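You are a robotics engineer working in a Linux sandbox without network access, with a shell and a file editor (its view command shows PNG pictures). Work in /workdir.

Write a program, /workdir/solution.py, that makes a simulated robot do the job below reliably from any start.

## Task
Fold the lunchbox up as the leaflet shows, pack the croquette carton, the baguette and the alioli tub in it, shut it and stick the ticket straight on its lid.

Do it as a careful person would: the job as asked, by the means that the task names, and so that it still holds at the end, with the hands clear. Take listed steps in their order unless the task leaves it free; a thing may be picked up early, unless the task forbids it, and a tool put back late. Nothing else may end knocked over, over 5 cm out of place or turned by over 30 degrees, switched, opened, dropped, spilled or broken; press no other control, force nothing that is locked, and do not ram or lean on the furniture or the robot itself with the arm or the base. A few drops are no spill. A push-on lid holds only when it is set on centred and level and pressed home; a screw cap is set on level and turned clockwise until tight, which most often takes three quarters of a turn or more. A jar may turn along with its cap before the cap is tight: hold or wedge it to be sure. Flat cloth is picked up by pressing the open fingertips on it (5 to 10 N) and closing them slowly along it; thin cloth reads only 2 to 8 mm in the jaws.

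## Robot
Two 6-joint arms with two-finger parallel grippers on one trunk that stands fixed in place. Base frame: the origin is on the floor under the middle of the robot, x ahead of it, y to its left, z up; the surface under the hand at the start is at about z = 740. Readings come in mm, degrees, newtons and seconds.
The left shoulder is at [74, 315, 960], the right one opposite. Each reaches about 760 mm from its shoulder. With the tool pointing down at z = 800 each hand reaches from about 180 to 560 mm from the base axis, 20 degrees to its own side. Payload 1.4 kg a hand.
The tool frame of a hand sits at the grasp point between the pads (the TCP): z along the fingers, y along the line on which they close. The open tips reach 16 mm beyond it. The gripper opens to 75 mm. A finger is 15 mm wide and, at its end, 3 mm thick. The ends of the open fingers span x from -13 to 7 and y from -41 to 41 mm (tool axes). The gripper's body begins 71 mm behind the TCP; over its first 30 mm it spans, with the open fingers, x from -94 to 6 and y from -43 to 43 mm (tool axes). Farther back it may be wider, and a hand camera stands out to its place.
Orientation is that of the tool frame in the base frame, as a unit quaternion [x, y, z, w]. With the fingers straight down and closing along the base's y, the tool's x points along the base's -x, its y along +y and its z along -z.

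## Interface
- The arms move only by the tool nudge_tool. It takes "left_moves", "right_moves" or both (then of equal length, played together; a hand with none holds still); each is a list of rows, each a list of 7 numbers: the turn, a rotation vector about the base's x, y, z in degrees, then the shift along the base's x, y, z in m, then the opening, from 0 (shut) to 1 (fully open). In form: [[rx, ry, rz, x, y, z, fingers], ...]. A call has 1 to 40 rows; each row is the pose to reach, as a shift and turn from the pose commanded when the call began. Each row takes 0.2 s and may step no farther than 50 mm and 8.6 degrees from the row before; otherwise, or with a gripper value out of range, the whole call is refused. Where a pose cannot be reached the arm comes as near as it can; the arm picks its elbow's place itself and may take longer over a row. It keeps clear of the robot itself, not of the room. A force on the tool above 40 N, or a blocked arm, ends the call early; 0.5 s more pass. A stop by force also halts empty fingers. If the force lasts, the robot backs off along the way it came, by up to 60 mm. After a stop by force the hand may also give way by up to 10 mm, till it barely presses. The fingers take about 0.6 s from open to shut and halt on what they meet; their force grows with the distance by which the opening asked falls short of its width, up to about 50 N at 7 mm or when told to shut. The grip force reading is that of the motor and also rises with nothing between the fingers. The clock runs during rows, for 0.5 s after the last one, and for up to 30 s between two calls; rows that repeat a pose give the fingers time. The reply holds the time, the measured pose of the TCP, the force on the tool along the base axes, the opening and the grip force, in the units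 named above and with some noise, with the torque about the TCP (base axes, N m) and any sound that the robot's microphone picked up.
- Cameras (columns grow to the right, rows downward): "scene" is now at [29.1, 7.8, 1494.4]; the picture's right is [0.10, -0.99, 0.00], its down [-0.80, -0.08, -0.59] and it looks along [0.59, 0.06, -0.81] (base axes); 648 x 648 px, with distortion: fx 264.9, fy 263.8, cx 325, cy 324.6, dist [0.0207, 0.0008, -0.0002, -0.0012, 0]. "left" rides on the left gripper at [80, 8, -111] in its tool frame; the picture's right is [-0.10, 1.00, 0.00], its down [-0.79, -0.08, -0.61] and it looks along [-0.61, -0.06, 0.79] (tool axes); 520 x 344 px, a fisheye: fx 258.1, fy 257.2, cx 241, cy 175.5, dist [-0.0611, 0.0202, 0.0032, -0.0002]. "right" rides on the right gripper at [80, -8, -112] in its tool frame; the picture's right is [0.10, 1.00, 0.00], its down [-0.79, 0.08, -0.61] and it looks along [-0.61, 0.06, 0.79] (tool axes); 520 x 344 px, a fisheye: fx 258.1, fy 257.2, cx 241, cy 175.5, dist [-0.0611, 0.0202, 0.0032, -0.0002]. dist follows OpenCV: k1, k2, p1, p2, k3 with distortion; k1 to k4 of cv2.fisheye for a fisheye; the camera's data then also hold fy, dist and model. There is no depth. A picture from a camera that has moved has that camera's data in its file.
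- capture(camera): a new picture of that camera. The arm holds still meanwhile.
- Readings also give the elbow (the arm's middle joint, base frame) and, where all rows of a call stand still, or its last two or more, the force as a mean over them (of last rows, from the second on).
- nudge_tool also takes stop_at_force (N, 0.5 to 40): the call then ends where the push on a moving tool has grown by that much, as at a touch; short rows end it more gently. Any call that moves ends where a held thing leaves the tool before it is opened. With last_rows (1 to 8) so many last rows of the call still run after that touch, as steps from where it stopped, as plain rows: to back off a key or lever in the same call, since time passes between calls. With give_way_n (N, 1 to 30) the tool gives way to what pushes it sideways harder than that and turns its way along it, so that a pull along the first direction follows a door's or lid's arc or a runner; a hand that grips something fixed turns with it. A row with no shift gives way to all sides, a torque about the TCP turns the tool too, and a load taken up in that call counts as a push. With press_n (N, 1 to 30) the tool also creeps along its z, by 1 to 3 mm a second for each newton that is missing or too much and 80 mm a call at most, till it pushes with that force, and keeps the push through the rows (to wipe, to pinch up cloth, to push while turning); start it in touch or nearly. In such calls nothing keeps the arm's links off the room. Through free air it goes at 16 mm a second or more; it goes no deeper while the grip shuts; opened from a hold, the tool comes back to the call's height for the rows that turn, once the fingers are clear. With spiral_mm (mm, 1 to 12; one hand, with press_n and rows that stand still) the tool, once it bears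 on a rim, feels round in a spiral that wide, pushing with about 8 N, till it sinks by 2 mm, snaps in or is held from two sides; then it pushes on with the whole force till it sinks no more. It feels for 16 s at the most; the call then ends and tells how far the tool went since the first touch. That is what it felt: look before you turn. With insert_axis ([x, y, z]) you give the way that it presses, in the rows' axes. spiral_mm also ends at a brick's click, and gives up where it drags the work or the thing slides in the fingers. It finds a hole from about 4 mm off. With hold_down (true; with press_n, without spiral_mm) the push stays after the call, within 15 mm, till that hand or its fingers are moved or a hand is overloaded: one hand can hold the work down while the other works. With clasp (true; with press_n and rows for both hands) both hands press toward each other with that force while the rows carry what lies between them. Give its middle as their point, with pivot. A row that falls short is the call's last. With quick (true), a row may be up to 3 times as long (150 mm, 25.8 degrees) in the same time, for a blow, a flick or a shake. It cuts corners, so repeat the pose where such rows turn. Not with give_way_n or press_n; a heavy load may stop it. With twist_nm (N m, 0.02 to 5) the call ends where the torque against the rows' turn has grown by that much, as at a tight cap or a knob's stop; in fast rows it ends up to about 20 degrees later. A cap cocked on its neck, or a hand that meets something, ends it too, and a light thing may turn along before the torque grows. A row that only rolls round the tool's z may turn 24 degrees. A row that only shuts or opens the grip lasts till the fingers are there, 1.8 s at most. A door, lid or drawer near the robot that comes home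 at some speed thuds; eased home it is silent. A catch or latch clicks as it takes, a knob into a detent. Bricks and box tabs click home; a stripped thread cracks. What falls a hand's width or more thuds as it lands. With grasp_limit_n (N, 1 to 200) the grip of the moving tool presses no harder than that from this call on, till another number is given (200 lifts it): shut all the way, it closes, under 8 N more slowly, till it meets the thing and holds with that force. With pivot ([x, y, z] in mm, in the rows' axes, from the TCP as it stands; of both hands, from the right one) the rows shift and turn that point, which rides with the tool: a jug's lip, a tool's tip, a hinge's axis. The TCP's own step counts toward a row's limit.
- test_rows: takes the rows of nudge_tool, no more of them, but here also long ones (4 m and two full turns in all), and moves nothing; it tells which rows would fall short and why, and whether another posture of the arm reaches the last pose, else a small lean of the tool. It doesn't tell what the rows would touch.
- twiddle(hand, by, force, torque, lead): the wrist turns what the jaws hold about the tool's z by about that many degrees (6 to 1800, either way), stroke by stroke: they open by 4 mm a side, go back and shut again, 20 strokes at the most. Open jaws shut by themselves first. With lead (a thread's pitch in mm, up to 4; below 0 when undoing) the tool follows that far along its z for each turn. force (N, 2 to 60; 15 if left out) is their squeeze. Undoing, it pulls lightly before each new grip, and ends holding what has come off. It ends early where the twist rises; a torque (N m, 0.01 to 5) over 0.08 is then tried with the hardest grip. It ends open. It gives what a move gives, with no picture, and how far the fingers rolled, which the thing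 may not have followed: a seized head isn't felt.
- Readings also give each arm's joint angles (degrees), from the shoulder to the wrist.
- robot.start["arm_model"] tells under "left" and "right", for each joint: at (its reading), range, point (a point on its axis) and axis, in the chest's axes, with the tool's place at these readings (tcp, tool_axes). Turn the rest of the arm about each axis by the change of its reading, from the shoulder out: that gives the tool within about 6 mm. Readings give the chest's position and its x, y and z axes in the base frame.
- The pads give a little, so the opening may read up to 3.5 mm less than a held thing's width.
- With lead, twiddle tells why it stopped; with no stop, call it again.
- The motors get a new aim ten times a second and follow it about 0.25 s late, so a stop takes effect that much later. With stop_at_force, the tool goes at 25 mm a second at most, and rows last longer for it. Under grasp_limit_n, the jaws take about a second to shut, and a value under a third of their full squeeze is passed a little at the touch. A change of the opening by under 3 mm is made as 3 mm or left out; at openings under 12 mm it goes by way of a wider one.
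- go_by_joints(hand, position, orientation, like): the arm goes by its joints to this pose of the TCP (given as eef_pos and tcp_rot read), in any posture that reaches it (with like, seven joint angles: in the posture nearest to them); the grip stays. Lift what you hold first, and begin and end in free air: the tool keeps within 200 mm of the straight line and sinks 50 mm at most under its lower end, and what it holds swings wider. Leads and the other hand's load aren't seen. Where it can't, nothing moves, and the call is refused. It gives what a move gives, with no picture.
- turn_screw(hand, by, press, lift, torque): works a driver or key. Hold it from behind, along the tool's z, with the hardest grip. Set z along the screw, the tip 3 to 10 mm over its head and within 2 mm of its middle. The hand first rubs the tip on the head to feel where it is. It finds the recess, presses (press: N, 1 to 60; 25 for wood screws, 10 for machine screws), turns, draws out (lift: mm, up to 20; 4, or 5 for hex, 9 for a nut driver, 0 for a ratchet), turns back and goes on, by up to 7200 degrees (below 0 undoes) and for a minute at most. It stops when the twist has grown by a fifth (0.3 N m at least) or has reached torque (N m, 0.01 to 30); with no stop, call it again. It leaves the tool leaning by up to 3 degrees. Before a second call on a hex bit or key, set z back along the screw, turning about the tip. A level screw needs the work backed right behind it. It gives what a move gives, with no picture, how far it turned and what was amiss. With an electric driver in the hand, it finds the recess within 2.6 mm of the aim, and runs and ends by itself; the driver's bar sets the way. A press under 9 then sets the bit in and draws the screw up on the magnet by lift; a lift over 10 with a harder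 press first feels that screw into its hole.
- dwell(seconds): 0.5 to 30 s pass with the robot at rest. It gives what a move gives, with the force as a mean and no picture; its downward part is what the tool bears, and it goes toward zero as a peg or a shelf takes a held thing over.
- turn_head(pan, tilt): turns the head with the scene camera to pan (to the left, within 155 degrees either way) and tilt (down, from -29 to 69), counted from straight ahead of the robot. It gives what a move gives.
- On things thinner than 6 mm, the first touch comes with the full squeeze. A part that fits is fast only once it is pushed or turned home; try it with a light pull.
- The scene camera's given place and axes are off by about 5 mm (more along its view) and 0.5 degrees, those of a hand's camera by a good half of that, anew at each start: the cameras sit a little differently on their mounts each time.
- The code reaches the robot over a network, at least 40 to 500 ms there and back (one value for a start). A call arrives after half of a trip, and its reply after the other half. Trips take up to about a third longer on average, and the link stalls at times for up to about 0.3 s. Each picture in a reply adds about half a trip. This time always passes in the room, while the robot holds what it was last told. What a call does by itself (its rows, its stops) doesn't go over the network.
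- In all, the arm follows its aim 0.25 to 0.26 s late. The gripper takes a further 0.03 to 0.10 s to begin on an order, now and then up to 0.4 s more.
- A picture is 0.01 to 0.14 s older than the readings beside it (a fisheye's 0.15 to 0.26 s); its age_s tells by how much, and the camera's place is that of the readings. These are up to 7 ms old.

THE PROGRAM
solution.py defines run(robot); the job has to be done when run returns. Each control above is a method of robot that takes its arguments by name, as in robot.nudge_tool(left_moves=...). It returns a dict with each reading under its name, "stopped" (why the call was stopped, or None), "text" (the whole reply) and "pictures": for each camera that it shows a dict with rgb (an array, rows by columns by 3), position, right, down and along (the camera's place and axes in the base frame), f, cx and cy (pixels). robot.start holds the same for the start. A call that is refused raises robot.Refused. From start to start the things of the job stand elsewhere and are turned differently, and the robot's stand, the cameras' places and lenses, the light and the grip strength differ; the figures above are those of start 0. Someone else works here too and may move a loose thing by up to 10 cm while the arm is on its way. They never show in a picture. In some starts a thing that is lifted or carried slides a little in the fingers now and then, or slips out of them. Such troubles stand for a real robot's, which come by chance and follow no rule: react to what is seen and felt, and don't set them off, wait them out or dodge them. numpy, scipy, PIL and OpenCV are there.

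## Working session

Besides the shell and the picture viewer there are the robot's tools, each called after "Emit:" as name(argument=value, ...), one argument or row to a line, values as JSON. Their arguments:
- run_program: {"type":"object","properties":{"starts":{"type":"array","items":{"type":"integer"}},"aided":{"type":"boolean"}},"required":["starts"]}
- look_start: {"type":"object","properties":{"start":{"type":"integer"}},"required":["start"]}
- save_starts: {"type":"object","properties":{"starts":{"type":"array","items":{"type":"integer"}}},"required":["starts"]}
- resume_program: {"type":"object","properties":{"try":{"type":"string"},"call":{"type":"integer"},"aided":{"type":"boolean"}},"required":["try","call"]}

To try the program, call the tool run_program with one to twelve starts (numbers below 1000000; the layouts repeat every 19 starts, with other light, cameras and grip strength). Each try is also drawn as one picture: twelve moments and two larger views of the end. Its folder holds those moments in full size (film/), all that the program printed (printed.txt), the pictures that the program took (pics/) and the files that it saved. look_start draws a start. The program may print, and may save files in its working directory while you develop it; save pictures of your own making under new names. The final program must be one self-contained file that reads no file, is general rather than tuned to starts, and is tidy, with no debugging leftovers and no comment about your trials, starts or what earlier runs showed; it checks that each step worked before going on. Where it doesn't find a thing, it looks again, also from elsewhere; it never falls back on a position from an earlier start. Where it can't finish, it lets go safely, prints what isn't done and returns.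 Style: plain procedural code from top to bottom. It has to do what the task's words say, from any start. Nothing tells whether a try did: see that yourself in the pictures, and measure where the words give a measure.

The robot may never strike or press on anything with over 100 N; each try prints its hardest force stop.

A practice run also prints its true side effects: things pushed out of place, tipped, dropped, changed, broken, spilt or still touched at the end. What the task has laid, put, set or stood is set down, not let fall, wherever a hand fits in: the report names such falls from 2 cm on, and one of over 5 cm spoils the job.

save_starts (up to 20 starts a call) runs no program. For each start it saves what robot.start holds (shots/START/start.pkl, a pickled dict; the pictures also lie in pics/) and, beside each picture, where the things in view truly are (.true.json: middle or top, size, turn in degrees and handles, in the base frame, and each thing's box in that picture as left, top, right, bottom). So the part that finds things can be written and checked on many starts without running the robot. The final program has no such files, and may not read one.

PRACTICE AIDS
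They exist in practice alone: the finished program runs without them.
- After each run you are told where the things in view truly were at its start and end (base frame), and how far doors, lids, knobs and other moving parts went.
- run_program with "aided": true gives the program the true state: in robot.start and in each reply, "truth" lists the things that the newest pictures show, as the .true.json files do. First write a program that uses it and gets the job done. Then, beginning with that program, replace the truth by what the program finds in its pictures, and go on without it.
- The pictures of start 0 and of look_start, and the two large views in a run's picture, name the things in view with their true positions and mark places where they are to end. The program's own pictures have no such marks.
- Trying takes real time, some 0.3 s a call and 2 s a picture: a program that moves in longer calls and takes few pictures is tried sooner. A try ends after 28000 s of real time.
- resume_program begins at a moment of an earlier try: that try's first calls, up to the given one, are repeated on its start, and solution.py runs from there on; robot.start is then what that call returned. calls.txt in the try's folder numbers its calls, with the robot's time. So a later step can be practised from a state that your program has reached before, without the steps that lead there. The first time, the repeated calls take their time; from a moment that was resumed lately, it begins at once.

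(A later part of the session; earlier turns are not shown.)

```bash
cd /workdir && cat src/a_motion.py
```

```text
"""Folds the lunchbox, packs it, shuts it and sticks the ticket on its lid. Units: mm, degrees, newtons."""
import re

import cv2
import numpy as np
from scipy.ndimage import map_coordinates
from scipy.spatial.transform import Rotation

HANDS = ("left", "right")
SIDE = {"left": 1, "right": -1}
OTHER = {"left": "right", "right": "left"}
TABLE = 740.0
UP = np.array([0.0, 0.0, 1.0])
DOWN = np.diag([-1.0, 1.0, -1.0])

# What is known so far: the arms, the cameras, the box with its folds, and the other things.
S = {}


class Trouble(Exception):
    """A step did not go as it should."""


def require(condition, complaint):
    if not condition:
        raise Trouble(complaint)


# ---------------------------------------------------------------- geometry

def vec(*v):
    return np.array(v, float)


def sin(a):
    return np.sin(np.radians(a))


def cos(a):
    return np.cos(np.radians(a))


def norm(v):
    return np.linalg.norm(v, axis=-1)


def unit(v):
    return v / (norm(v)[..., None] + 1e-9)


def rot(v):
    return cv2.Rodrigues(np.radians(np.asarray(v, float)))[0]


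def rotvec(R):
    return np.degrees(Rotation.from_matrix(R).as_rotvec())


def turned(yaw):
    return rot([0, 0, yaw])


def heading(v):
    return np.degrees(np.arctan2(v[1], v[0]))


def wrapped(angle, period=360):
    return (angle + period / 2) % period - period / 2


def cross(a, b):
    return a[..., [1, 2, 0]] * b[..., [2, 0, 1]] - a[..., [2, 0, 1]] * b[..., [1, 2, 0]]


# ---------------------------------------------------------------- the arms

JOINTS = [0, 1, 3, 4, 5, 6]
STIFFNESS = vec(80, 80, 80, 10, 10, 10)
FRICTION = vec(0.4, -0.11, -0.1, 0.25, 0.64, 0.64)
FRICTION_GROWTH = vec(0, 0.00343, 0.00373, 0.0091, 0.0032, 0)
SAG = vec(0, 0.13, 0.15, 0, 0, 0)
FLEX = vec(0, 0.0003, 0.0002, 0.0021, 0.002, 0.01)
STRAIGHT_ELBOW = 16
TIP = vec(1, 0, 14.5)
PALM = vec(6, 0, -71)

# An arm's calibration: joint offsets, turn and shift of its camera, turn and shift of its shoulder.
USUAL_CALIBRATION = vec(0, 0.85, -0.1, 0, 0, 0, 0, 0, 0, 0, 0, -2.5, 0, -0.8, 0, 0, 0, 0)
CALIBRATION_SPREAD = vec(0.4, 0.4, 0.5, 3, 3, 3, 0.25, 0.25, 0.25, 3, 3, 2.5, 0.4, 0.4, 0.7, 12, 9, 4)


def setup(robot):
    S.update(robot=robot, last=robot.start, clicks=0, braced={}, anchor=None, fallen=None, packed=[], locked=[], folds={}, things={},
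             doubted=np.zeros(3), scene=dict(calibration=np.zeros(6)))
    chest = UP * round(robot.start["chest position"][2])
    for hand in HANDS:
        model, picture = robot.start["arm_model"][hand], robot.start["pictures"][hand]
        S[hand] = dict(at=np.array(model["at"])[JOINTS], limits=np.array(model["range"])[JOINTS],
                       points=np.array(model["point"])[JOINTS] + chest, axes=unit(np.array(model["axis"])[JOINTS]),
                       tcp=model["tcp"] + chest, tool=Rotation.from_matrix(np.array(model["tool_axes"]).T).as_matrix(),
                       calibration=USUAL_CALIBRATION, gap=min(75.0, robot.start[hand + "_finger_gap"]), extra=np.zeros(3), load=None)
        S[hand]["limits"][2, 0] = STRAIGHT_ELBOW
        read_joints(hand)
        forget_aim(hand, False)
        p, R = chain(hand, S[hand]["q"])[:2]
        S[hand]["mount"] = (R.T @ (picture["position"] - p), R.T @ camera_axes(picture))


def camera_axes(picture):
    return Rotation.from_matrix(np.c_[picture["right"], picture["down"], picture["along"]]).as_matrix()


def chain(hand, q):
    """The TCP, the tool's axes and the joints' points and axes, as the robot reckons them."""
    arm = S[hand]
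    R, t, points, axes = np.eye(3), np.zeros(3), np.empty((6, 3)), np.empty((6, 3))
    for i in range(6):
        points[i], axes[i] = R @ arm["points"][i] + t, R @ arm["axes"][i]
        R = R @ rot(arm["axes"][i] * (q[i] - arm["at"][i]))
        t = points[i] - R @ arm["points"][i]
    return R @ arm["tcp"] + t, R @ arm["tool"], points, axes


def true_chain(hand, q, calibration=None):
    """The same as they really are, with the point between the fingertips in place of the TCP."""
    c = S[hand]["calibration"] if calibration is None else calibration
    _, R, points, axes = chain(hand, q)
    flex = -FLEX * cross(axes, points[5] + R @ [30, 0, 70] - points)[:, 2]
    p, R, points, axes = chain(hand, q + c[:6] + flex)
    B = rot(c[12:15])
    t = points[0] + c[15:] - B @ points[0]
    return B @ (p + R @ TIP) + t, B @ R, points @ B.T + t, axes @ B.T


def solve(hand, p, R, q, model=true_chain):
    """The joint angles near q for a pose, and by how much they miss it."""
    limits = S[hand]["limits"]
    for _ in range(50):
        now, R_now, points, axes = model(hand, q)
        error = np.r_[p - now, 150 * cv2.Rodrigues(R @ R_now.T)[0].ravel()]
        if norm(error) < 0.02:
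            break
        J = np.r_[cross(axes, now - points).T, 150 * axes.T]
        step = np.degrees(np.linalg.solve(J.T @ J + (30 + 150 * min(norm(error), 60)) * np.eye(6), J.T @ error))
        q = np.clip(q + step * min(1, 15 / np.abs(step).max()), limits[:, 0] + 2, limits[:, 1] - 2)
    return q, norm(error)


def read_joints(hand):
    q = np.array(S["last"][hand + "_joint angles"])[JOINTS]
    S[hand]["q"] = solve(hand, np.array(S["last"][hand + "_eef_pos"]), chain(hand, q)[1], q, chain)[0]


def forget_aim(hand, unsure=True):
    S[hand].update(aim=S[hand]["q"], goal=S[hand]["q"], force=np.zeros(6), unsure=unsure)


def tip_pose(hand):
    return true_chain(hand, S[hand]["q"])[:2]


def goal_pose(hand):
    return true_chain(hand, S[hand]["goal"])[:2]


def gap_of(hand):
    return S["last"][hand + "_finger_gap"]


def take(reply):
    S["last"] = reply
    S["clicks"] += sum(line.count("click") for line in reply["text"].split("\n") if line.startswith("heard"))
    for hand in HANDS:
        read_joints(hand)
    return reply


def short_rows(rows):
    """Rows of joint aims, with more put between them where one would be too long."""
    out = [{hand: (S[hand]["aim"], None) for hand in rows[0]}]
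    for row in rows:
        before, parts = out[-1], 1
        for hand in row:
            (p0, R0), (p1, R1) = chain(hand, before[hand][0])[:2], chain(hand, row[hand][0])[:2]
            parts = max(parts, int(norm(p1 - p0) / 46) + 1, int(norm(rotvec(R1 @ R0.T)) / 8.2) + 1)
        for k in np.arange(1, parts + 1) / parts:
            out.append({hand: (before[hand][0] * (1 - k) + q * k, gap) for hand, (q, gap) in row.items()})
    return out[1:]


def aim_anew(hand):
    """Gives the arm a known aim again after a stop, or after a row has fallen short."""
    for shift in (0, 8, 20):
        p, R = chain(hand, S[hand]["q"])[:2]
        p = p + shift * vec(1, SIDE[hand] / 2, 0.5)
        try:
            take(S["robot"].go_by_joints(hand=hand, position=p.tolist(), orientation=Rotation.from_matrix(R).as_quat().tolist()))
        except S["robot"].Refused:
            continue
        forget_aim(hand, False)
        S[hand]["aim"] = solve(hand, p, R, S[hand]["q"], chain)[0]
        return
    forget_aim(hand)


def send(aims, **options):
    """Plays each hand's list of (joint aim, gap). It goes on after a passing jolt, but not after a lasting push or a second jolt."""
    jolts = 0
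    rows = [{hand: a[min(i, len(a) - 1)] for hand, a in aims.items()} for i in range(max(map(len, aims.values())))]
    while rows:
        rows, moves = short_rows(rows), {}
        part = rows[:40]
        for hand in part[0]:
            p0, R0 = chain(hand, S[hand]["aim"])[:2]
            poses = [(*chain(hand, row[hand][0])[:2], row[hand][1]) for row in part]
            moves[hand + "_moves"] = [np.r_[rotvec(R @ R0.T), (p - p0) / 1000, np.clip(gap / 75, 0, 1)].tolist() for p, R, gap in poses]
        reply = take(S["robot"].nudge_tool(**moves, **options))
        short = {hand: int(row) for hand, row in re.findall(r"(left|right) hand out of reach\D*(\d+)", reply["text"])}
        for hand in part[0]:
            S[hand]["aim"], S[hand]["gap"] = part[min([len(part), *short.values()]) - 1][hand]
        if short and not reply["stopped"]:
            shortfall = max(norm(tip_pose(hand)[0] - goal_pose(hand)[0]) for hand in aims)
            for hand in short:
                aim_anew(hand)
            require(shortfall < 15, "a hand fell short of its place")
            return
        if not reply["stopped"]:
            rows = rows[40:]
            continue
        take(S["robot"].dwell(seconds=1))
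        slipped = "left the tool" in reply["text"]
        jolts += not slipped
        if slipped and S["left"]["load"] or jolts > 1 or max(norm(S["last"][hand + "_contact_force"]) for hand in HANDS) > 35:
            for hand in HANDS:
                forget_aim(hand)
            raise Trouble("something slipped out of the fingers" if slipped else "a hand was stopped on its way")
        row = int(re.search(r"stopped\D*(\d+)", reply["text"]).group(1))
        rows = [{**{hand: (S[hand]["aim"], S[hand]["gap"]) for hand in HANDS}, **r} for r in rows[min(row, len(part)) - 1:]]
        for hand in HANDS:
            S[hand].update(aim=S[hand]["q"], unsure=True)


def way(p=None, R=None, gap=None, force=(0, 0, 0), torque=(0, 0, 0), lever=0.0, speed=150.0, rows=1, free=False):
    """A waypoint for the fingertips, free if well clear of everything. The force acts so far along the tool's y; None keeps what is."""
    return dict(p=p, R=R, gap=gap, force=vec(*force), torque=vec(*torque), lever=lever, speed=speed, rows=rows, free=free)


def trace(hand, ways):
    """The joint angles, gap and wrench for each row along the ways."""
    q, gap, wrench = S[hand]["goal"], S[hand]["gap"], S[hand]["force"]
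    p, R = goal_pose(hand)
    steps = []
    for w in ways:
        p1, R1, gap = (old if w[key] is None else w[key] for key, old in (("p", p), ("R", R), ("gap", gap)))
        wrench1 = np.r_[w["force"], cross(w["lever"] * R1[:, 1], w["force"]) + 1000 * w["torque"]]
        turn = rotvec(R1 @ R.T)
        count = int(np.ceil(max(w["rows"], norm(p1 - p) / (0.2 * w["speed"]), norm(turn) / min(6.5, 2 + 0.04 * w["speed"]))))
        for k in np.arange(1, count + 1) / count:
            q, miss = solve(hand, p + (p1 - p) * k, rot(turn * k) @ R, q)
            require(miss < (60 if w["free"] else 15), "a place is out of reach")
            steps.append((q, gap, wrench + (wrench1 - wrench) * k))
        p, R, wrench = p1, R1, wrench1
    return steps


def push_offset(hand, q, wrench):
    """How far the soft joints have to be aimed beyond q to exert the wrench."""
    p, _, points, axes = true_chain(hand, q)
    return np.degrees((cross(axes, p - points) @ wrench[:3] + axes @ wrench[3:]) / 1000 / STIFFNESS)


def dead_band(hand, q):
    """How far each joint's aim has to lead before the joint moves; it grows with the weight that the joint bears."""
    _, R, points, axes = chain(hand, q)
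    levers = points[4] - points
    levers[4] = points[5] + 100 * R[:, 2] - points[4]
    return FRICTION + FRICTION_GROWTH * np.abs(cross(axes, levers)[:, 2])


def compensate(hand, steps):
    before, limits, aims = S[hand]["q"], S[hand]["limits"], []
    for q, gap, wrench in steps:
        push, band = push_offset(hand, q, wrench), dead_band(hand, q)
        side = np.clip((q - before) / 0.06, -1, 1)
        side = np.where((np.abs(push) > 0.5 * band) & (np.abs(q - before) <= 0.15), np.sign(push), side)
        aims.append((np.clip(q + push + side * band - SAG, limits[:, 0] + 0.5, limits[:, 1] - 0.5), gap))
        before = q
    return aims


def move(ways, squeeze=None):
    """Takes each hand along its ways; squeeze limits the grip from now on."""
    steps = {hand: trace(hand, w) for hand, w in ways.items()}
    aims, S["braced"] = S["braced"], {}
    for hand in steps:
        aims[hand] = compensate(hand, steps[hand])
        S[hand]["goal"], _, S[hand]["force"] = steps[hand][-1]
    send(aims, **({"grasp_limit_n": squeeze} if squeeze else {}))
    for hand in steps:
        if S[hand]["unsure"] and ways[hand][-1]["free"]:
            aim_anew(hand)


def go(hand, *ways, squeeze=None):
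    move({hand: ways}, squeeze)


def settle(hand, tolerance=1.0):
    """Corrects the aim until the fingertips are at their goal."""
    arm = S[hand]
    for _ in range(4):
        if norm(tip_pose(hand)[0] - goal_pose(hand)[0]) <= tolerance:
            return
        error, lead, band = arm["goal"] - arm["q"], arm["aim"] - arm["q"], dead_band(hand, arm["q"])
        pulling = (np.sign(lead) == np.sign(error)) & (np.abs(lead) > 0.6 * band)
        aim = np.where(pulling, arm["aim"] + error, arm["goal"] + 0.9 * np.sign(error) * band - SAG)
        send({hand: [(np.where(np.abs(error) > 0.07, aim, arm["q"] + 0.5 * lead), arm["gap"])]})


def relax(hand):
    """Takes all push off the hand where it stands."""
    S[hand].update(goal=S[hand]["q"], force=np.zeros(6))
    send({hand: [(S[hand]["q"], S[hand]["gap"])] * 2})


def brace(hand, point, force=(0, 0, 0), torque=(0, 0, 0)):
    """Has the hand bear this load as well, from the other hand's next move on."""
    arm, force = S[hand], vec(*force)
    wrench = arm["force"] + np.r_[force, cross(point - goal_pose(hand)[0], force) + 1000 * vec(*torque)]
    S["braced"] = {hand: [(arm["goal"] + push_offset(hand, arm["goal"], wrench) - SAG, arm["gap"])]}


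def follow(hand, *ways, limit=5.0, stride=12.0, braced=False):
    """Goes along the ways in short calls, and after each adds the push that it takes to keep the fingertips on them."""
    arm = S[hand]
    extra = arm["extra"] * np.any(arm["force"])
    for w in ways:
        (p0, R0), gap0, force0 = goal_pose(hand), arm["gap"], arm["force"][:3] - extra
        turn = rotvec(w["R"] @ R0.T)
        count = int(np.ceil(max(1, (norm(w["p"] - p0) + abs(w["gap"] - gap0) / 2) / stride)))
        for k in np.arange(1, count + 1) / count:
            part = dict(w, p=p0 + (w["p"] - p0) * k, R=rot(turn * k) @ R0, gap=gap0 + (w["gap"] - gap0) * k,
                        force=force0 + (w["force"] - force0) * k + extra)
            if braced:
                brace(OTHER[hand], part["p"], -part["force"])
            go(hand, part, dict(part, rows=1))
            p, _, points, axes = true_chain(hand, arm["q"])
            levers = cross(axes, p - points)
            extra = extra + 0.7 * np.linalg.solve(levers.T @ (levers / STIFFNESS[:, None]) / 1000, part["p"] - p)
            arm["extra"] = extra = unit(extra) * min(limit, norm(extra))


def bearing(hand, p):
    return heading(S[hand]["points"][0] - p) % 360


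def attitude(camera, swing=0.0, tilt=0.0):
    """The tool with its camera toward that azimuth, swung toward the camera and tilted toward a finger."""
    return turned(camera - 180) @ rot([tilt, 0, 0]) @ rot([0, -swing, 0]) @ DOWN


def wrist_turn(hand, p, R):
    return wrapped(heading(cross(UP, R[:, 1])) - bearing(hand, p))


def posture(hand, p, R):
    """The joint angles for a pose that is well within reach, or None."""
    q, miss = solve(hand, p, R, vec(bearing(hand, p) - 180, 30, 90, 20, 90, -wrist_turn(hand, p, R)))
    return q if miss < 1 and q[2] > 28 and abs(q[3]) < 80 and abs(q[5]) < 111 else None


def hover(hand, p, R=None, gap=None, speed=250):
    """A way to p in free air, with the tool leant toward the shoulder as far as it takes to get there."""
    R = goal_pose(hand)[1] if R is None else R
    axis = unit(cross(UP, S[hand]["points"][0] - p))
    lean = next((a for a in range(0, 61, 4) if posture(hand, p, rot(a * axis) @ R) is not None), 0)
    return way(p, rot(lean * axis) @ R, gap, speed=speed, free=p[2] > TABLE + 95)


def travel(hand, p, R, gap=None, speed=220):
    """Ways through free air that turn the wrist the way round that its range allows."""
    p0, R0 = goal_pose(hand)
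    turn0, turn1 = wrist_turn(hand, p0, R0), wrist_turn(hand, p, R)
    lean0, lean1 = attitude(bearing(hand, p0) + turn0).T @ R0, attitude(bearing(hand, p) + turn1).T @ R
    ways = []
    for k in (0.25, 0.5, 0.75, 1):
        between = p0 + (p - p0) * k
        upright = attitude(bearing(hand, between) + turn0 + (turn1 - turn0) * k)
        ways.append(hover(hand, between, upright @ rot(k * rotvec(lean1 @ lean0.T)) @ lean0, gap, speed))
    return ways


def above(p, height):
    return vec(p[0], p[1], TABLE + height)


def lift(hand, height=130):
    p = goal_pose(hand)[0]
    go(hand, way(p + 15 * UP, speed=50), hover(hand, above(p, height)))


def park(*hands):
    """Takes the hands up and aside, out of the scene camera's view of the table, and opens those that are empty."""
    ways = {}
    for hand in hands:
        p, home = goal_pose(hand)[0], vec(250, SIDE[hand] * 430, 980)
        if norm(p - home) > 5:
            ways[hand] = [hover(hand, above(p, max(p[2] - TABLE, 160))), way(home, attitude(180, 5), speed=250, free=True),
                          way(gap=None if S[hand]["load"] else 75, rows=2, free=True)]
    if ways:
        move(ways, 200)
```

```bash
cd /workdir && cat src/e_pack.py
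```

```text
# ---------------------------------------------------------------- the food

# The squeeze that each bears, how high the fingertips take it, its place in the box, and the hand's lean there.
FOODS = {"baguette": dict(squeeze=5, height=6.5, place=(32, -16), lean=17),
         "croquette carton": dict(squeeze=7.5, height=21, place=(-15, -30), lean=2),
         "alioli tub": dict(squeeze=7.5, height=30, place=(-14, 59), lean=5)}


def from_shoulder(p):
    return norm(p[:2] - S["left"]["points"][0][:2])


def others_on_table(name):
    return [other for other in FOODS if other != name and other not in S["packed"]]


def room_around(name, rims):
    """How far the food lies from these rims and from the other food."""
    place = S["things"][name]
    cloud = block(-SIZES[name] / 2, SIZES[name] / 2, 9) @ turned(place[2]).T + above(place, 20)
    return min([distance_to(name, rims)] + [distance_to(other, cloud) for other in others_on_table(name)])


def lane(name):
    """Points on the way from the food to the left arm."""
    return np.linspace(above(S["things"][name], 20), vec(380, 300, TABLE + 20), 20)


def lies_in_box(name):
    return latched("left") and np.all(np.abs(in_box(above(S["things"][name], 0))[:2]) < (60, 95))


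def fits(name, p, R, gap, margin=10):
    """Whether the left hand gets there with ease, and without touching the robot, the lunchbox or other food."""
    cloud, frames = (np.concatenate(hand_shapes(gap)) - TIP) @ R.T + p, panel_frames(S["box"], S["folds"])
    rims, spokes = box_rims(frames), ((p - 100 * R[:, 2], cloud), (p, cloud[(cloud - p) @ R[:, 2] > -20]))
    return (np.all((cloud[:, 0] > 200) | (cloud[:, 2] > 875)) and cloud[:, 2].min() > TABLE
            and all(distance_to(other, cloud) > 3 for other in others_on_table(name))
            and all(first_hit(frames, hub, ends - hub)[0].min() > 1 for hub, ends in spokes)
            and np.all(norm(rims[rims[:, 2] > TABLE + 8, None] - cloud) > margin)
            and posture("left", p + (12, 0, 0), R) is not None and posture("left", p - 45 * R[:, 2] + 25 * UP, R) is not None)


def grasp_pose(name, bottom, camera, swing, lean=0):
    R = attitude(camera, swing, lean)
    return bottom + (FOODS[name]["height"] + 4 * sin(swing) + 8 * abs(sin(lean))) * UP - 9 * sin(swing) * vec(cos(camera), sin(camera), 0), R


def bottom_of(name):
    return above(S["things"][name], 3 * lies_in_box(name))


def plan_grasp(name):
    """The azimuth, swing, lean and gap with which the left hand can take the food, or None."""
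    p, yaw, width = bottom_of(name), S["things"][name][2], SIZES[name][1]
    ahead, choices = bearing("left", p), [(0, 75, 10), (0, width + 14, 10), (0, width + 8, 3)]
    if lies_in_box(name):
        ahead, lean = S["box"][2] + 90, np.clip(9 + in_box(p)[0] / 2, -5, 17)
        choices = [(lean + more, width + room, 2) for room in (14, 8) for more in (0, 5, -5)]
    turns = [0, -30, 30, -60, 60, -90, 90] if name == "alioli tub" else sorted((wrapped(yaw + k - ahead) for k in (0, 180)), key=abs)
    for lean, gap, margin in choices:
        for swing in (*range(12, 55, 6), 0):
            for turn in turns:
                if fits(name, *grasp_pose(name, p, ahead + turn, swing, lean), gap, margin):
                    return ahead + turn, swing, lean, gap
    return None


def plan_drag(name):
    """The poses with which the left fingertips draw the food, by its top, to where it can be taken, or None."""
    start, rims = S["things"][name], box_rims(panel_frames(S["box"], S["folds"]))
    camera, room = bearing("left", above(start, 0)), min(12, room_around(name, rims) - 2)
    touches = [(vec(ahead * cos(camera), ahead * sin(camera), SIZES[name][2] + 2), swing) for ahead in (-7, 8, 20) for swing in range(24, 61, 4)]
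    touches = [(touch, swing) for touch, swing in touches if fits(name, above(start, 0) + touch, attitude(camera, swing), 22)]
    goals = sorted((vec(x, y, start[2]) for x in (425, 385) for y in range(270, 471, 40)), key=lambda goal: norm(goal - start))
    for touch, swing in touches[:1]:
        for goal in goals:
            poses = []
            for k in np.linspace(0, 1, 9):
                S["things"][name] = start + (goal - start) * k
                pose = (above(S["things"][name], 0) + touch, attitude(camera, swing + (24 - swing) * k))
                if room_around(name, rims) > room and fits(name, *pose, 22):
                    poses.append(pose)
            good = len(poses) == 9 and norm(goal - start) > 45 and plan_grasp(name)
            S["things"][name] = start
            if good:
                return poses
    return None


def drag(name, poses):
    (p, R), (end, R_end) = poses[0], poses[-1]
    go("left", *travel("left", above(p - 70 * R[:, 2], 130), R, 22), hover("left", p - 40 * R[:, 2] + 20 * UP, R, speed=100), squeeze=200)
    spot("left", name)
    go("left", way(p + 8 * UP, R, speed=50))
    settle("left", 2)
    go("left", way(p, speed=20), way(force=-2.5 * UP, rows=4))
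    probe("on top", "left")
    go("left", *[way(*pose, force=unit(end - p) - 2.5 * UP, speed=80) for pose in poses[1:]], way(force=-2 * UP, rows=2))
    probe("dragged", "left")
    go("left", way(rows=2), way(end + 25 * UP, speed=50), hover("left", above(end, 130), R_end))


def get_at(name):
    """Plans a grasp of the food. If there is none, it first draws the food nearer or sets other food aside."""
    movable = others_on_table(name)
    for _ in range(6):
        find_things(name, *others_on_table(name))
        plan = plan_grasp(name)
        if plan:
            return plan
        if lies_in_box(name):
            S["fallen"] = None
            raise Trouble("the " + name + " fell into the box, and the fingers do not fit beside it")
        poses = plan_drag(name)
        if poses:
            drag(name, poses)
            continue
        movable.sort(key=lambda other: distance_to(other, lane(name)))
        other = next((other for other in movable if plan_grasp(other) or plan_drag(other)), None)
        if not other:
            break
        movable.remove(other)
        set_aside(other)
    raise Trouble("the " + name + " is out of reach")


def shut_gently(name):
    """Closes the fingers softly until they meet the food, and only then squeezes as hard as it bears."""
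    for _ in range(7):
        before = gap_of("left")
        go("left", way(gap=0, rows=4), squeeze=0.7 * FOODS[name]["squeeze"])
        if before - gap_of("left") < 1:
            break
    go("left", way(rows=2), squeeze=FOODS[name]["squeeze"])


def holds(name):
    return gap_of("left") > 0.55 * SIZES[name][1]


def pick(name):
    """Takes the food up in the left hand and tells the hand's swing."""
    camera, swing, lean, gap = get_at(name)
    p, R = grasp_pose(name, bottom_of(name), camera, swing, lean)
    go("left", *travel("left", above(p - 60 * R[:, 2], 140), R, gap), way(p - 45 * R[:, 2] + 30 * UP, R), squeeze=200)
    yaw, on_table = S["things"][name][2], not lies_in_box(name)
    if on_table:
        spot("left", name)
    for back, speed in ((35, 60), (18, 40), (0, 30)):
        p, R = grasp_pose(name, bottom_of(name), camera + wrapped(S["things"][name][2] - yaw, 180), swing, lean)
        go("left", way(p - back * R[:, 2], R, speed=speed))
        if on_table:
            spot("left", name)
        probe("nearing", "left")
        require((tip_pose("left")[0] - goal_pose("left")[0])[2] < 8, "the hand met something on its way to the " + name)
        settle("left")
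    shut_gently(name)
    probe("gripped", "left", S["last"]["left_grasp_force"])
    require(holds(name), "the fingers missed the " + name)
    S["left"].update(load=name, swing=swing)
    S["fallen"] = None
    if on_table:
        go("left", way(p + 25 * UP, speed=40), hover("left", p + 55 * UP - 25 * R[:, 2] * (1, 1, 0), R, speed=80))
    else:
        go("left", way(p + 25 * UP, speed=40), way(above(p, 110), speed=80), way(at(-15, 200, 110), held(90, swing), speed=130))
    probe("lifted", "left")
    return swing


def check_hold():
    require(holds(S["left"]["load"]), "something slipped out of the fingers")


def carry(p, R):
    go("left", *travel("left", p, R, speed=130))
    check_hold()


def set_down(p, R, *via):
    settle("left", 1.5)
    probe("above", "left")
    follow("left", *[way(point, R, 0, speed=30) for point in (*via, p + UP)], limit=2, stride=18)
    probe("down", "left")
    check_hold()
    S["left"]["load"] = None
    go("left", way(gap=gap_of("left") + 6, rows=3), squeeze=200)
    go("left", way(p - 25 * R[:, 2], speed=30), way(p - 75 * R[:, 2], speed=80), way(above(p - 75 * R[:, 2], 130)))
    probe("left", "left")


def footprint():
    """The rims of the blank all along its way from where it lies to where it is folded."""
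    boxes = [*np.linspace(S["box"], vec(325, 0, 0) + S["station"], 12), *np.linspace(vec(325, 0, 0), vec(405, 0, 0), 4) + S["station"]]
    return np.concatenate([box_rims(panel_frames(box, {"back": 35 * (k > 12)})) for k, box in enumerate(boxes)])


def free_place(name, swing):
    """A place near the left arm that is clear of the lunchbox, of the other food and, if it can be, of the lanes to that food."""
    rims = box_rims(panel_frames(S["box"], S["folds"])) if fold("left outer") > 70 else footprint()
    best = (0, None)
    for y in range(260, 501, 20):
        for x in range(500, 319, -30):
            S["things"][name] = vec(x, y, 0)
            room = min(35, room_around(name, rims))
            score = room + 0.3 * min([125] + [distance_to(name, lane(other)) for other in others_on_table(name)])
            if room > 0 and score > best[0] and fits(name, *grasp_pose(name, vec(x, y, TABLE), 180, swing), 75):
                best = (score, vec(x, y, 0))
    require(best[0], "there is no room for the " + name)
    return best[1]


def put_on_table():
    name, swing = S["left"]["load"], S["left"]["swing"]
    S["things"][name] = free_place(name, swing)
    p, R = grasp_pose(name, above(S["things"][name], 0), 180, swing)
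    carry(above(p, goal_pose("left")[0][2] - TABLE), R)
    set_down(p, R)


def set_aside(name):
    pick(name)
    put_on_table()


def in_the_way():
    rims = footprint()
    return sorted((name for name in FOODS if distance_to(name, rims) < 28), key=lambda name: from_shoulder(S["things"][name]))


def clear_table():
    """Chooses where to fold, clear of the robot and the feeder, and moves the food that lies there."""
    find_things(*LOOKS)
    offsets = [(true_chain(hand, q)[0] - chain(hand, q)[0])[0] for hand in HANDS for q in [posture(hand, vec(350, 0, 760), attitude(180))]]
    for y in range(0, 41, 10):
        S["station"] = vec(max(offsets[0] - 2, offsets[1] - 10, -5), y, 0)
        if distance_to("feeder", box_rims(panel_frames(vec(400, 0, 0) + S["station"], {}))) > 40:
            break
    probe("station", S["station"], offsets)
    for _ in range(5):
        if in_the_way():
            set_aside(in_the_way()[0])
            find_things(*FOODS)


def pack(name):
    """Lowers the food into the box clear of the lid, and lays it in its place."""
    swing = pick(name)
    if swing > 30:
        put_on_table()
        swing = pick(name)
    go("left", hover("left", above(goal_pose("left")[0], 100), speed=100))
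    carry(at(-15, 215, 110), held(90, swing))
    look()
    u, v = FOODS[name]["place"]
    p, R = grasp_pose(name, at(u, v, 3), S["box"][2] + 90, swing, FOODS[name]["lean"])
    entry = p + along(min(0, 12 - u), 0, 0)
    carry(above(entry, 110), R)
    go("left", way(entry + 48 * UP, speed=70))
    set_down(p, R, entry + 14 * UP)
    go("left", way(at(-20, 200, 150)))
    look()


def is_packed(name):
    """Whether the food lies in its place. What fell into the box is not packed until it has been laid anew."""
    place = vec(*at(*FOODS[name]["place"], 0)[:2], S["box"][2] + 90)
    if name not in (*S["packed"], S["fallen"]) and find_thing(snap("scene"), name, place, 24, 15, 3)[0] > 1:
        S["packed"].append(name)
    return name in S["packed"]
```

```bash
cd /workdir && cat src/f_lid.py src/g_ticket.py src/h_run.py
```

```text
# ---------------------------------------------------------------- the lid

def lid_lean():
    """How far the lid leans forward from upright."""
    return fold("back") + fold("lid") - 90


def beside_lid(hand, out, forward, gap, **options):
    """A way for a hand that comes from the side, with its front fingertip so far ahead of the lid."""
    height, swing = {"left": (110, 74), "right": (132, 56)}[hand]
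    u = 62 - (height - 64.5) * sin(lid_lean()) - forward + gap / 2
    return way(at(u, SIDE[hand] * out, height), held(180 - 90 * SIDE[hand], swing), gap, **options)


def come_beside_lid(hand, w):
    if norm(goal_pose(hand)[0] - w["p"]) > 75:
        go(hand, *travel(hand, w["p"] + 40 * UP, held(180 - 90 * SIDE[hand], 35), w["gap"]), squeeze=200)
    go(hand, w)


def clamp_lid():
    come_beside_lid("left", beside_lid("left", 175, 20, 40))
    look("lid")
    go("left", beside_lid("left", 165, 20, 40))
    settle("left")
    go("left", beside_lid("left", 79, 20, 40, speed=70))
    settle("left")
    grip_card("left")


def leave_lid(hand):
    relax(hand)
    out = abs(in_box(tip_pose(hand)[0])[1])
    go(hand, beside_lid(hand, out, 18, 30, rows=2), beside_lid(hand, out, 64, 75, rows=4))
    probe("opened", hand)
    go(hand, beside_lid(hand, 110, 64, 75, speed=60), beside_lid(hand, 175, 50, 75, speed=100))


def fold_wing(hand):
    def on_wing(angle, radius, gap, push):
        S["folds"][hand + " wing"] = angle
        return beside_lid(hand, 91.7 + radius * cos(angle) + 2 * sin(angle), radius * sin(angle) - 2 * cos(angle), gap,
                          force=-push * along(cos(angle), SIDE[hand] * sin(angle), 0), lever=-SIDE[hand] * gap / 2, speed=45)

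    come_beside_lid(hand, beside_lid(hand, 175, -22, 0))
    go(hand, beside_lid(hand, 122, -22, 0, speed=80))
    settle(hand)
    for place in ((0, 30, 0, 0.5), (25, 31, 0, 2), (50, 32, 18, 2.5), (75, 33, 44, 2.5), (100, 34, 46, 2.5),
                  (125, 35, 38, 2.5), (148, 36, 22.5, 1.2)):
        follow(hand, on_wing(*place), braced=True, limit=2.5)
        probe("wing %d" % place[0], hand)
    brace(OTHER[hand], at(0, 0, 0))
    S["folds"][hand + " wing"] = 82
    leave_lid(hand)
    look(hand + " wing")


def on_tuck(knee, angle, radius, gap=0.0, lean=None, push=0.0, press=0.0, moment=0.0, rows=1):
    """A way for the right hand's upper fingertip on the outside of the tuck flap, whose crease is at u = knee."""
    S["folds"]["tuck"] = angle
    lean = angle if lean is None else lean
    p = at(knee - radius * sin(angle) - gap / 2 * cos(lean), 10, 184.5 + radius * cos(angle) - gap / 2 * sin(lean))
    force = along(-push * cos(angle), 0, -push * sin(angle) - press)
    return way(p, held(270, 42, -lean), gap, force, along(0, -moment, 0), -gap / 2, 60, rows)


def crease_tuck():
    """Folds the tuck flap while the left hand holds the lid, and ends with the flap in the right hand."""
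    p, R = tip_pose("left")
    p, normal = in_box(p), R[:, 1] @ turned(S["box"][2])
    knee = p[0] - normal[1:] @ (vec(10, 184.5) - p[1:]) / normal[0]
    rest = min(fold("tuck"), 70)
    w = on_tuck(knee, rest, 17)
    go("right", way(at(45, -190, 215), held(270, 45), 45), way(w["p"] + along(0, -100, 20), w["R"]), way(w["p"], speed=80))
    settle("right")
    grip_card("right")
    brace("left", w["p"], torque=along(0, 0.15, 0))
    go("right", *[on_tuck(knee, angle, 17, moment=0.27) for angle in (15, 40, 62, 80) if angle > rest])
    probe("rolled", "right")
    brace("left", w["p"])
    go("right", on_tuck(knee, 45, 20, 0, 50), on_tuck(knee, 40, 30, 30, 60), on_tuck(knee, 45, 41, 30, 70))
    for angle, push in ((70, 3.5), (95, 6), (115, 6), (130, 6), (142, 6)):
        follow("right", on_tuck(knee, angle, 41, 30, 76, push), limit=2.5, braced=True)
        probe("push %d" % angle, "right")
    brace("left", w["p"])
    go("right", on_tuck(knee, 125, 41, 30, 76, 2), on_tuck(knee, 95, 41, 36, 76), on_tuck(knee, 85, 24, 40, 77),
       on_tuck(knee, 79, 22, rows=4), on_tuck(knee, 79, 22, press=9, rows=2))
    probe("handle", "right")


def crease_lid_flaps():
    clamp_lid()
    for _ in range(2):
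        if fold("right wing") < 68:
            fold_wing("right")
    crease_tuck()
    leave_lid("left")
    for _ in range(2):
        if fold("left wing") < 68:
            fold_wing("left")
    relax("right")
    p = tip_pose("right")[0] - 8 * UP
    go("right", way(p, held(270, 42, -72), 41, rows=4), way(p + along(-55, -30, 0), held(270, 42, -66), speed=80))
    S["folds"]["tuck"] = 85
    look("lid", "tuck", "left wing", "right wing")


def on_knee(lean, press, clear=0.0, speed=50, rows=1):
    """A way for the back of the right hand's lower finger on the crease between lid and tuck flap."""
    S["folds"]["lid"] = lean
    p = at(80 - 121 * sin(lean), 0, 63.5 + 120 * cos(lean) + clear + np.interp(lean, (73, 90), (0, 5)))
    return way(p, held(270, 42, -52), 0, along(-0.44 * press * max(0, 1 - lean / 25), 0, -press), speed=speed, rows=rows)


def crease_lid():
    start = lid_lean()
    w = on_knee(start, 0, 25, 120)
    go("right", *travel("right", above(at(-30, -40, 0), 245), w["R"], 0, 100), w, on_knee(start, 0, 8))
    settle("right")
    go("right", on_knee(start, 0, speed=20), on_knee(start, 5, rows=2))
    for lean, press in ((12, 5), (25, 4.5), (40, 4), (60, 3), (81, 3.5)):
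        if lean > start:
            follow("right", on_knee(lean, press), limit=2, stride=20)
            probe("lid %d" % lean, "right")
    go("right", on_knee(60, 0.5), on_knee(45, 0, 20))
    look("lid")


def astride_knee(lean, tuck, radius=42.0, gap=None, tilt=None):
    """A way for the right hand with one fingertip on the tuck flap and the other on the lid."""
    S["folds"].update(lid=lean, tuck=tuck)
    knee = vec(62 - 120 * sin(lean), -5, 64.5 + 120 * cos(lean))
    on_lid, on_flap = (vec(cos(angle), 0, sin(angle)) for angle in (lean, lean + tuck))
    tip = knee + radius * vec(-sin(lean + tuck), 0, cos(lean + tuck)) + 1.5 * on_flap
    tilt = max(0, lean + tuck / 2 - 90) if tilt is None else tilt
    gap = gap or (1.5 + (knee - tip) @ on_lid) / cos(lean - tilt)
    force = -max(0, lean - 45) / 10 * on_lid - max(0, tuck - 88) / 12 * on_flap
    return way(at(*tip + gap / 2 * vec(cos(tilt), 0, sin(tilt))), held(270, 18, -tilt), gap, along(*force), speed=50)


def on_lid(lean, press, rows=1):
    """A way for the right hand's back fingertip on the outside of the lid."""
    S["folds"].update(lid=lean, tuck=90)
    p = at(62 - 95 * sin(lean) + 2 * cos(lean) - 33 * cos(20), -5, 64.5 + 95 * cos(lean) + 2 * sin(lean) - 33 * sin(20))
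    return way(p, held(270, 15, -20), 66, -press * UP, lever=-33, speed=45, rows=rows)


def watch_lid():
    """Looks at the lid from low down on both sides, after it has had time to creep open."""
    move({hand: [*travel(hand, at(-10, SIDE[hand] * 150, 170), held(180 - 75 * SIDE[hand], 35), 75),
                 way(at(-10, SIDE[hand] * 130, 135), held(180 - 75 * SIDE[hand], 52))] for hand in HANDS})
    take(S["robot"].dwell(seconds=8))
    look("lid")


def press_lid(*leans):
    for lean in leans:
        follow("right", on_lid(lean, 3), limit=3)
        probe("lid %d" % lean, "right")
    go("right", on_lid(90, 8), on_lid(90, 8, 3), on_lid(90, 15), on_lid(90, 15, 3))
    probe("pressed", "right")
    go("right", on_lid(90, 3, 3), way(rows=4), way(goal_pose("right")[0] + 30 * UP, speed=30), way(at(0, -60, 180), held(250, 35)))
    watch_lid()


def shut_lid():
    """Steers the tuck flap in behind the front wall, unless it is in already, and presses the lid home."""
    park("left")
    start = lid_lean()
    w = on_lid(start, 0) if start > 68 else astride_knee(start, 80, gap=70, tilt=start - 32)
    go("right", *travel("right", w["p"] + along(-15, 0, 50), w["R"], 70, 120), way(w["p"] + along(-8, 0, 25)))
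    settle("right")
    go("right", w)
    probe("astride", "right")
    if start > 68:
        press_lid(89)
        return
    for place in ((start + 2, 100), (max(start + 3, 54), 114), (59, 116), (64, 114, 38), (70, 107, 31)):
        follow("right", astride_knee(*place), limit=2)
        probe("lid %d" % place[0], "right")
    press_lid(73, 81, 89)


# ---------------------------------------------------------------- the ticket

# How far a ticket that is held straight seems turned as it droops from the slanting fingers.
DROOP_TURN = -2


def at_ticket_end(back=0.0, height=0.0, lean=57, **options):
    """A way for the right hand to the end of the ticket that stands out from the feeder."""
    yaw = S["things"]["ticket"][2]
    R = attitude(yaw + 90, -22, lean)
    return way(above(S["things"]["ticket"], 75 + height) + turned(yaw) @ vec(-26, 0, 0) - back * R[:, 2], R, **options)


def take_ticket():
    find_things("ticket")
    require(norm((S["things"]["ticket"] - S["box"])[:2]) > 130, "the ticket is no longer on its feeder")
    w = at_ticket_end(30, 90, 25)
    go("right", *travel("right", w["p"], w["R"], 44), at_ticket_end(35, 20, 50), squeeze=200)
    spot("right", "ticket")
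    for w in (at_ticket_end(25, 0, 52, speed=80), at_ticket_end(speed=40)):
        go("right", w)
        settle("right")
    go("right", way(gap=0, rows=5))
    probe("gripped", "right")
    S["right"]["load"] = "ticket"
    go("right", at_ticket_end(0, 20, speed=30), at_ticket_end(-5, 38, speed=30), at_ticket_end(-5, 80, speed=30))
    probe("peeled", "right")


def dab(u, press):
    p = at(u, -20, 66.5)
    go("left", way(p + 22 * UP, held(90, 30), 18, speed=80), way(p + 5 * UP, speed=50), way(p, speed=20),
       way(force=-press * UP, rows=3), way(force=-press * UP, rows=3))
    probe("dab", "left")


def end_dab():
    go("left", way(rows=2), way(goal_pose("left")[0] + 20 * UP, speed=40))


def ticket_in_hand():
    """How far the ticket that droops from the right hand lies to the side of the fingertips, and how far it is turned."""
    view, p, level = snap("scene"), tip_pose("right")[0], rot(along(0, -34, 0))
    if find_thing(view, "ticket", S["things"]["ticket"], 20, 15)[0] > 1:
        S["right"]["load"] = None
        raise Trouble("the ticket did not come off the feeder")
    view["pose"] = (p + level @ (view["pose"][0] - p), level @ view["pose"][1])
    score, place = find_thing(view, "ticket", vec(*(p + along(20, 0, 0))[:2], S["box"][2]), 16, 25, p[2] - TABLE - 75)
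    aside, turn = (above(place, 0) - p) @ turned(place[2])[:, 1], place[2] - S["box"][2] - DROOP_TURN
    return (aside, turn if abs(turn) > 3.5 else 0) if score > 0.7 else (0, 0)


def stick_ticket():
    if not S["right"]["load"]:
        take_ticket()
    go("left", *travel("left", at(5, 120, 190), held(100, 50), 75), squeeze=200)
    go("right", way(at(-15, -20, 160), held(90, -22, 57), speed=120))
    look()
    aside, turn = ticket_in_hand()
    v = -20 - aside
    for height, u in ((130, -18), (112, -18), (100, -18), (90, -20), (80, -22), (73, -23)):
        go("right", way(at(u, v, height), held(90 - turn, -22, 57), speed=30))
        settle("right")
        probe("lower", "right")
    go("left", way(at(22, 10, 130), held(90, 30), 22))
    dab(22, 5)
    S["right"]["load"] = None
    go("right", way(goal_pose("right")[0] + along(2, 0, 6), gap=15, rows=3), way(at(-32, v, 79), speed=25), way(at(-50, v - 10, 79), speed=25))
    probe("back", "right")
    go("right", way(at(-45, -170, 150), held(130, -10, 30)))
    for u in (2, -18, -24):
        end_dab()
        dab(u, 6)
    end_dab()
    go("left", way(at(0, 30, 130)))
    watch_lid()


def is_stuck():
    score, place = find_thing(snap("scene"), "ticket", S["box"], 60, 30, -10)
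    return score > 1 and abs(place[2] - S["box"][2]) < 10


# ---------------------------------------------------------------- the job

# What is to be done, the step that does it with its argument, and how to tell that it is done.
STEPS = [("find the lunchbox", calibrate_scene, (), lambda: "seen" in S),
         *[("calibrate the " + hand + " arm", calibrate_arm, (hand,), lambda hand: "calibrated" in S[hand]) for hand in HANDS],
         ("make room", clear_table, (), lambda: "station" in S and not in_the_way()),
         *[("fold the " + hand + " back ear", fold_back_ear, (hand,), lambda hand: fold(hand + " back ear") > 78) for hand in HANDS],
         ("crease the back wall", crease_back_wall, (), lambda: fold("back") > 26),
         ("crease the front wall", crease_front_wall, (), lambda: fold("front") > 60),
         *[("fold the " + hand + " front ear", fold_front_ear, (hand,), lambda hand: fold(hand + " front ear") > 75) for hand in HANDS[::-1]],
         *[("crease the " + hand + " side", crease_side, (hand,), lambda hand: fold(hand + " outer") + curl_of(hand) / 3 > 22) for hand in HANDS],
         ("close the right side", close_right_side, (), lambda: latched("right")),
         ("close the left side", close_left_side, (), lambda: latched("left")),
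         *[("pack the " + name, pack, (name,), is_packed) for name in FOODS],
         ("fold the lid's flaps", crease_lid_flaps, (), lambda: min(fold("left wing"), fold("right wing"), fold("tuck")) > 62),
         ("crease the lid", crease_lid, (), lambda: lid_lean() > 33),
         ("shut the lid", shut_lid, (), lambda: lid_lean() > 84),
         ("stick the ticket on", stick_ticket, (), is_stuck),
         ("press the lid home", shut_lid, (), lambda: lid_lean() > 83)]


def withdraw():
    """Sets held food down, lets go of the lunchbox and takes both hands clear."""
    S.update(braced={}, anchor=None)
    for hand in HANDS:
        relax(hand)
    if S["left"]["load"]:
        shut_gently(S["left"]["load"])
    if S["left"]["load"] and holds(S["left"]["load"]):
        lift("left", 110)
        put_on_table()
    if S["left"]["load"]:
        S["fallen"], S["left"]["load"] = S["left"]["load"], None
    for hand in sorted(HANDS, key=lambda hand: -tip_pose(hand)[0][2]):
        if not S[hand]["load"]:
            go(hand, way(tip_pose(hand)[0] + 2 * UP, gap=min(75, gap_of(hand) + 25), rows=3), squeeze=200)
        lift(hand, max(130, tip_pose(hand)[0][2] - TABLE + 30))
    park(*HANDS)


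def perform(task, step, arguments, done):
    """Tries a step up to four times, each time after a new look at everything, and tells whether it is done."""
    for attempt in range(4):
        S["attempt"] = attempt
        try:
            if attempt:
                withdraw()
                survey()
            if not done(*arguments):
                step(*arguments)
            if done(*arguments):
                return True
            print(task + ": it did not take")
        except (Trouble, S["robot"].Refused) as trouble:
            print(task + ":", trouble)
    return False


def run(robot):
    setup(robot)
    for number, step in enumerate(STEPS):
        if not perform(*step):
            print("Not done:", ", ".join(task for task, *_ in STEPS[number:]))
            break
    try:
        withdraw()
    except (Trouble, robot.Refused) as trouble:
        print("The hands could not be taken clear:", trouble)
```

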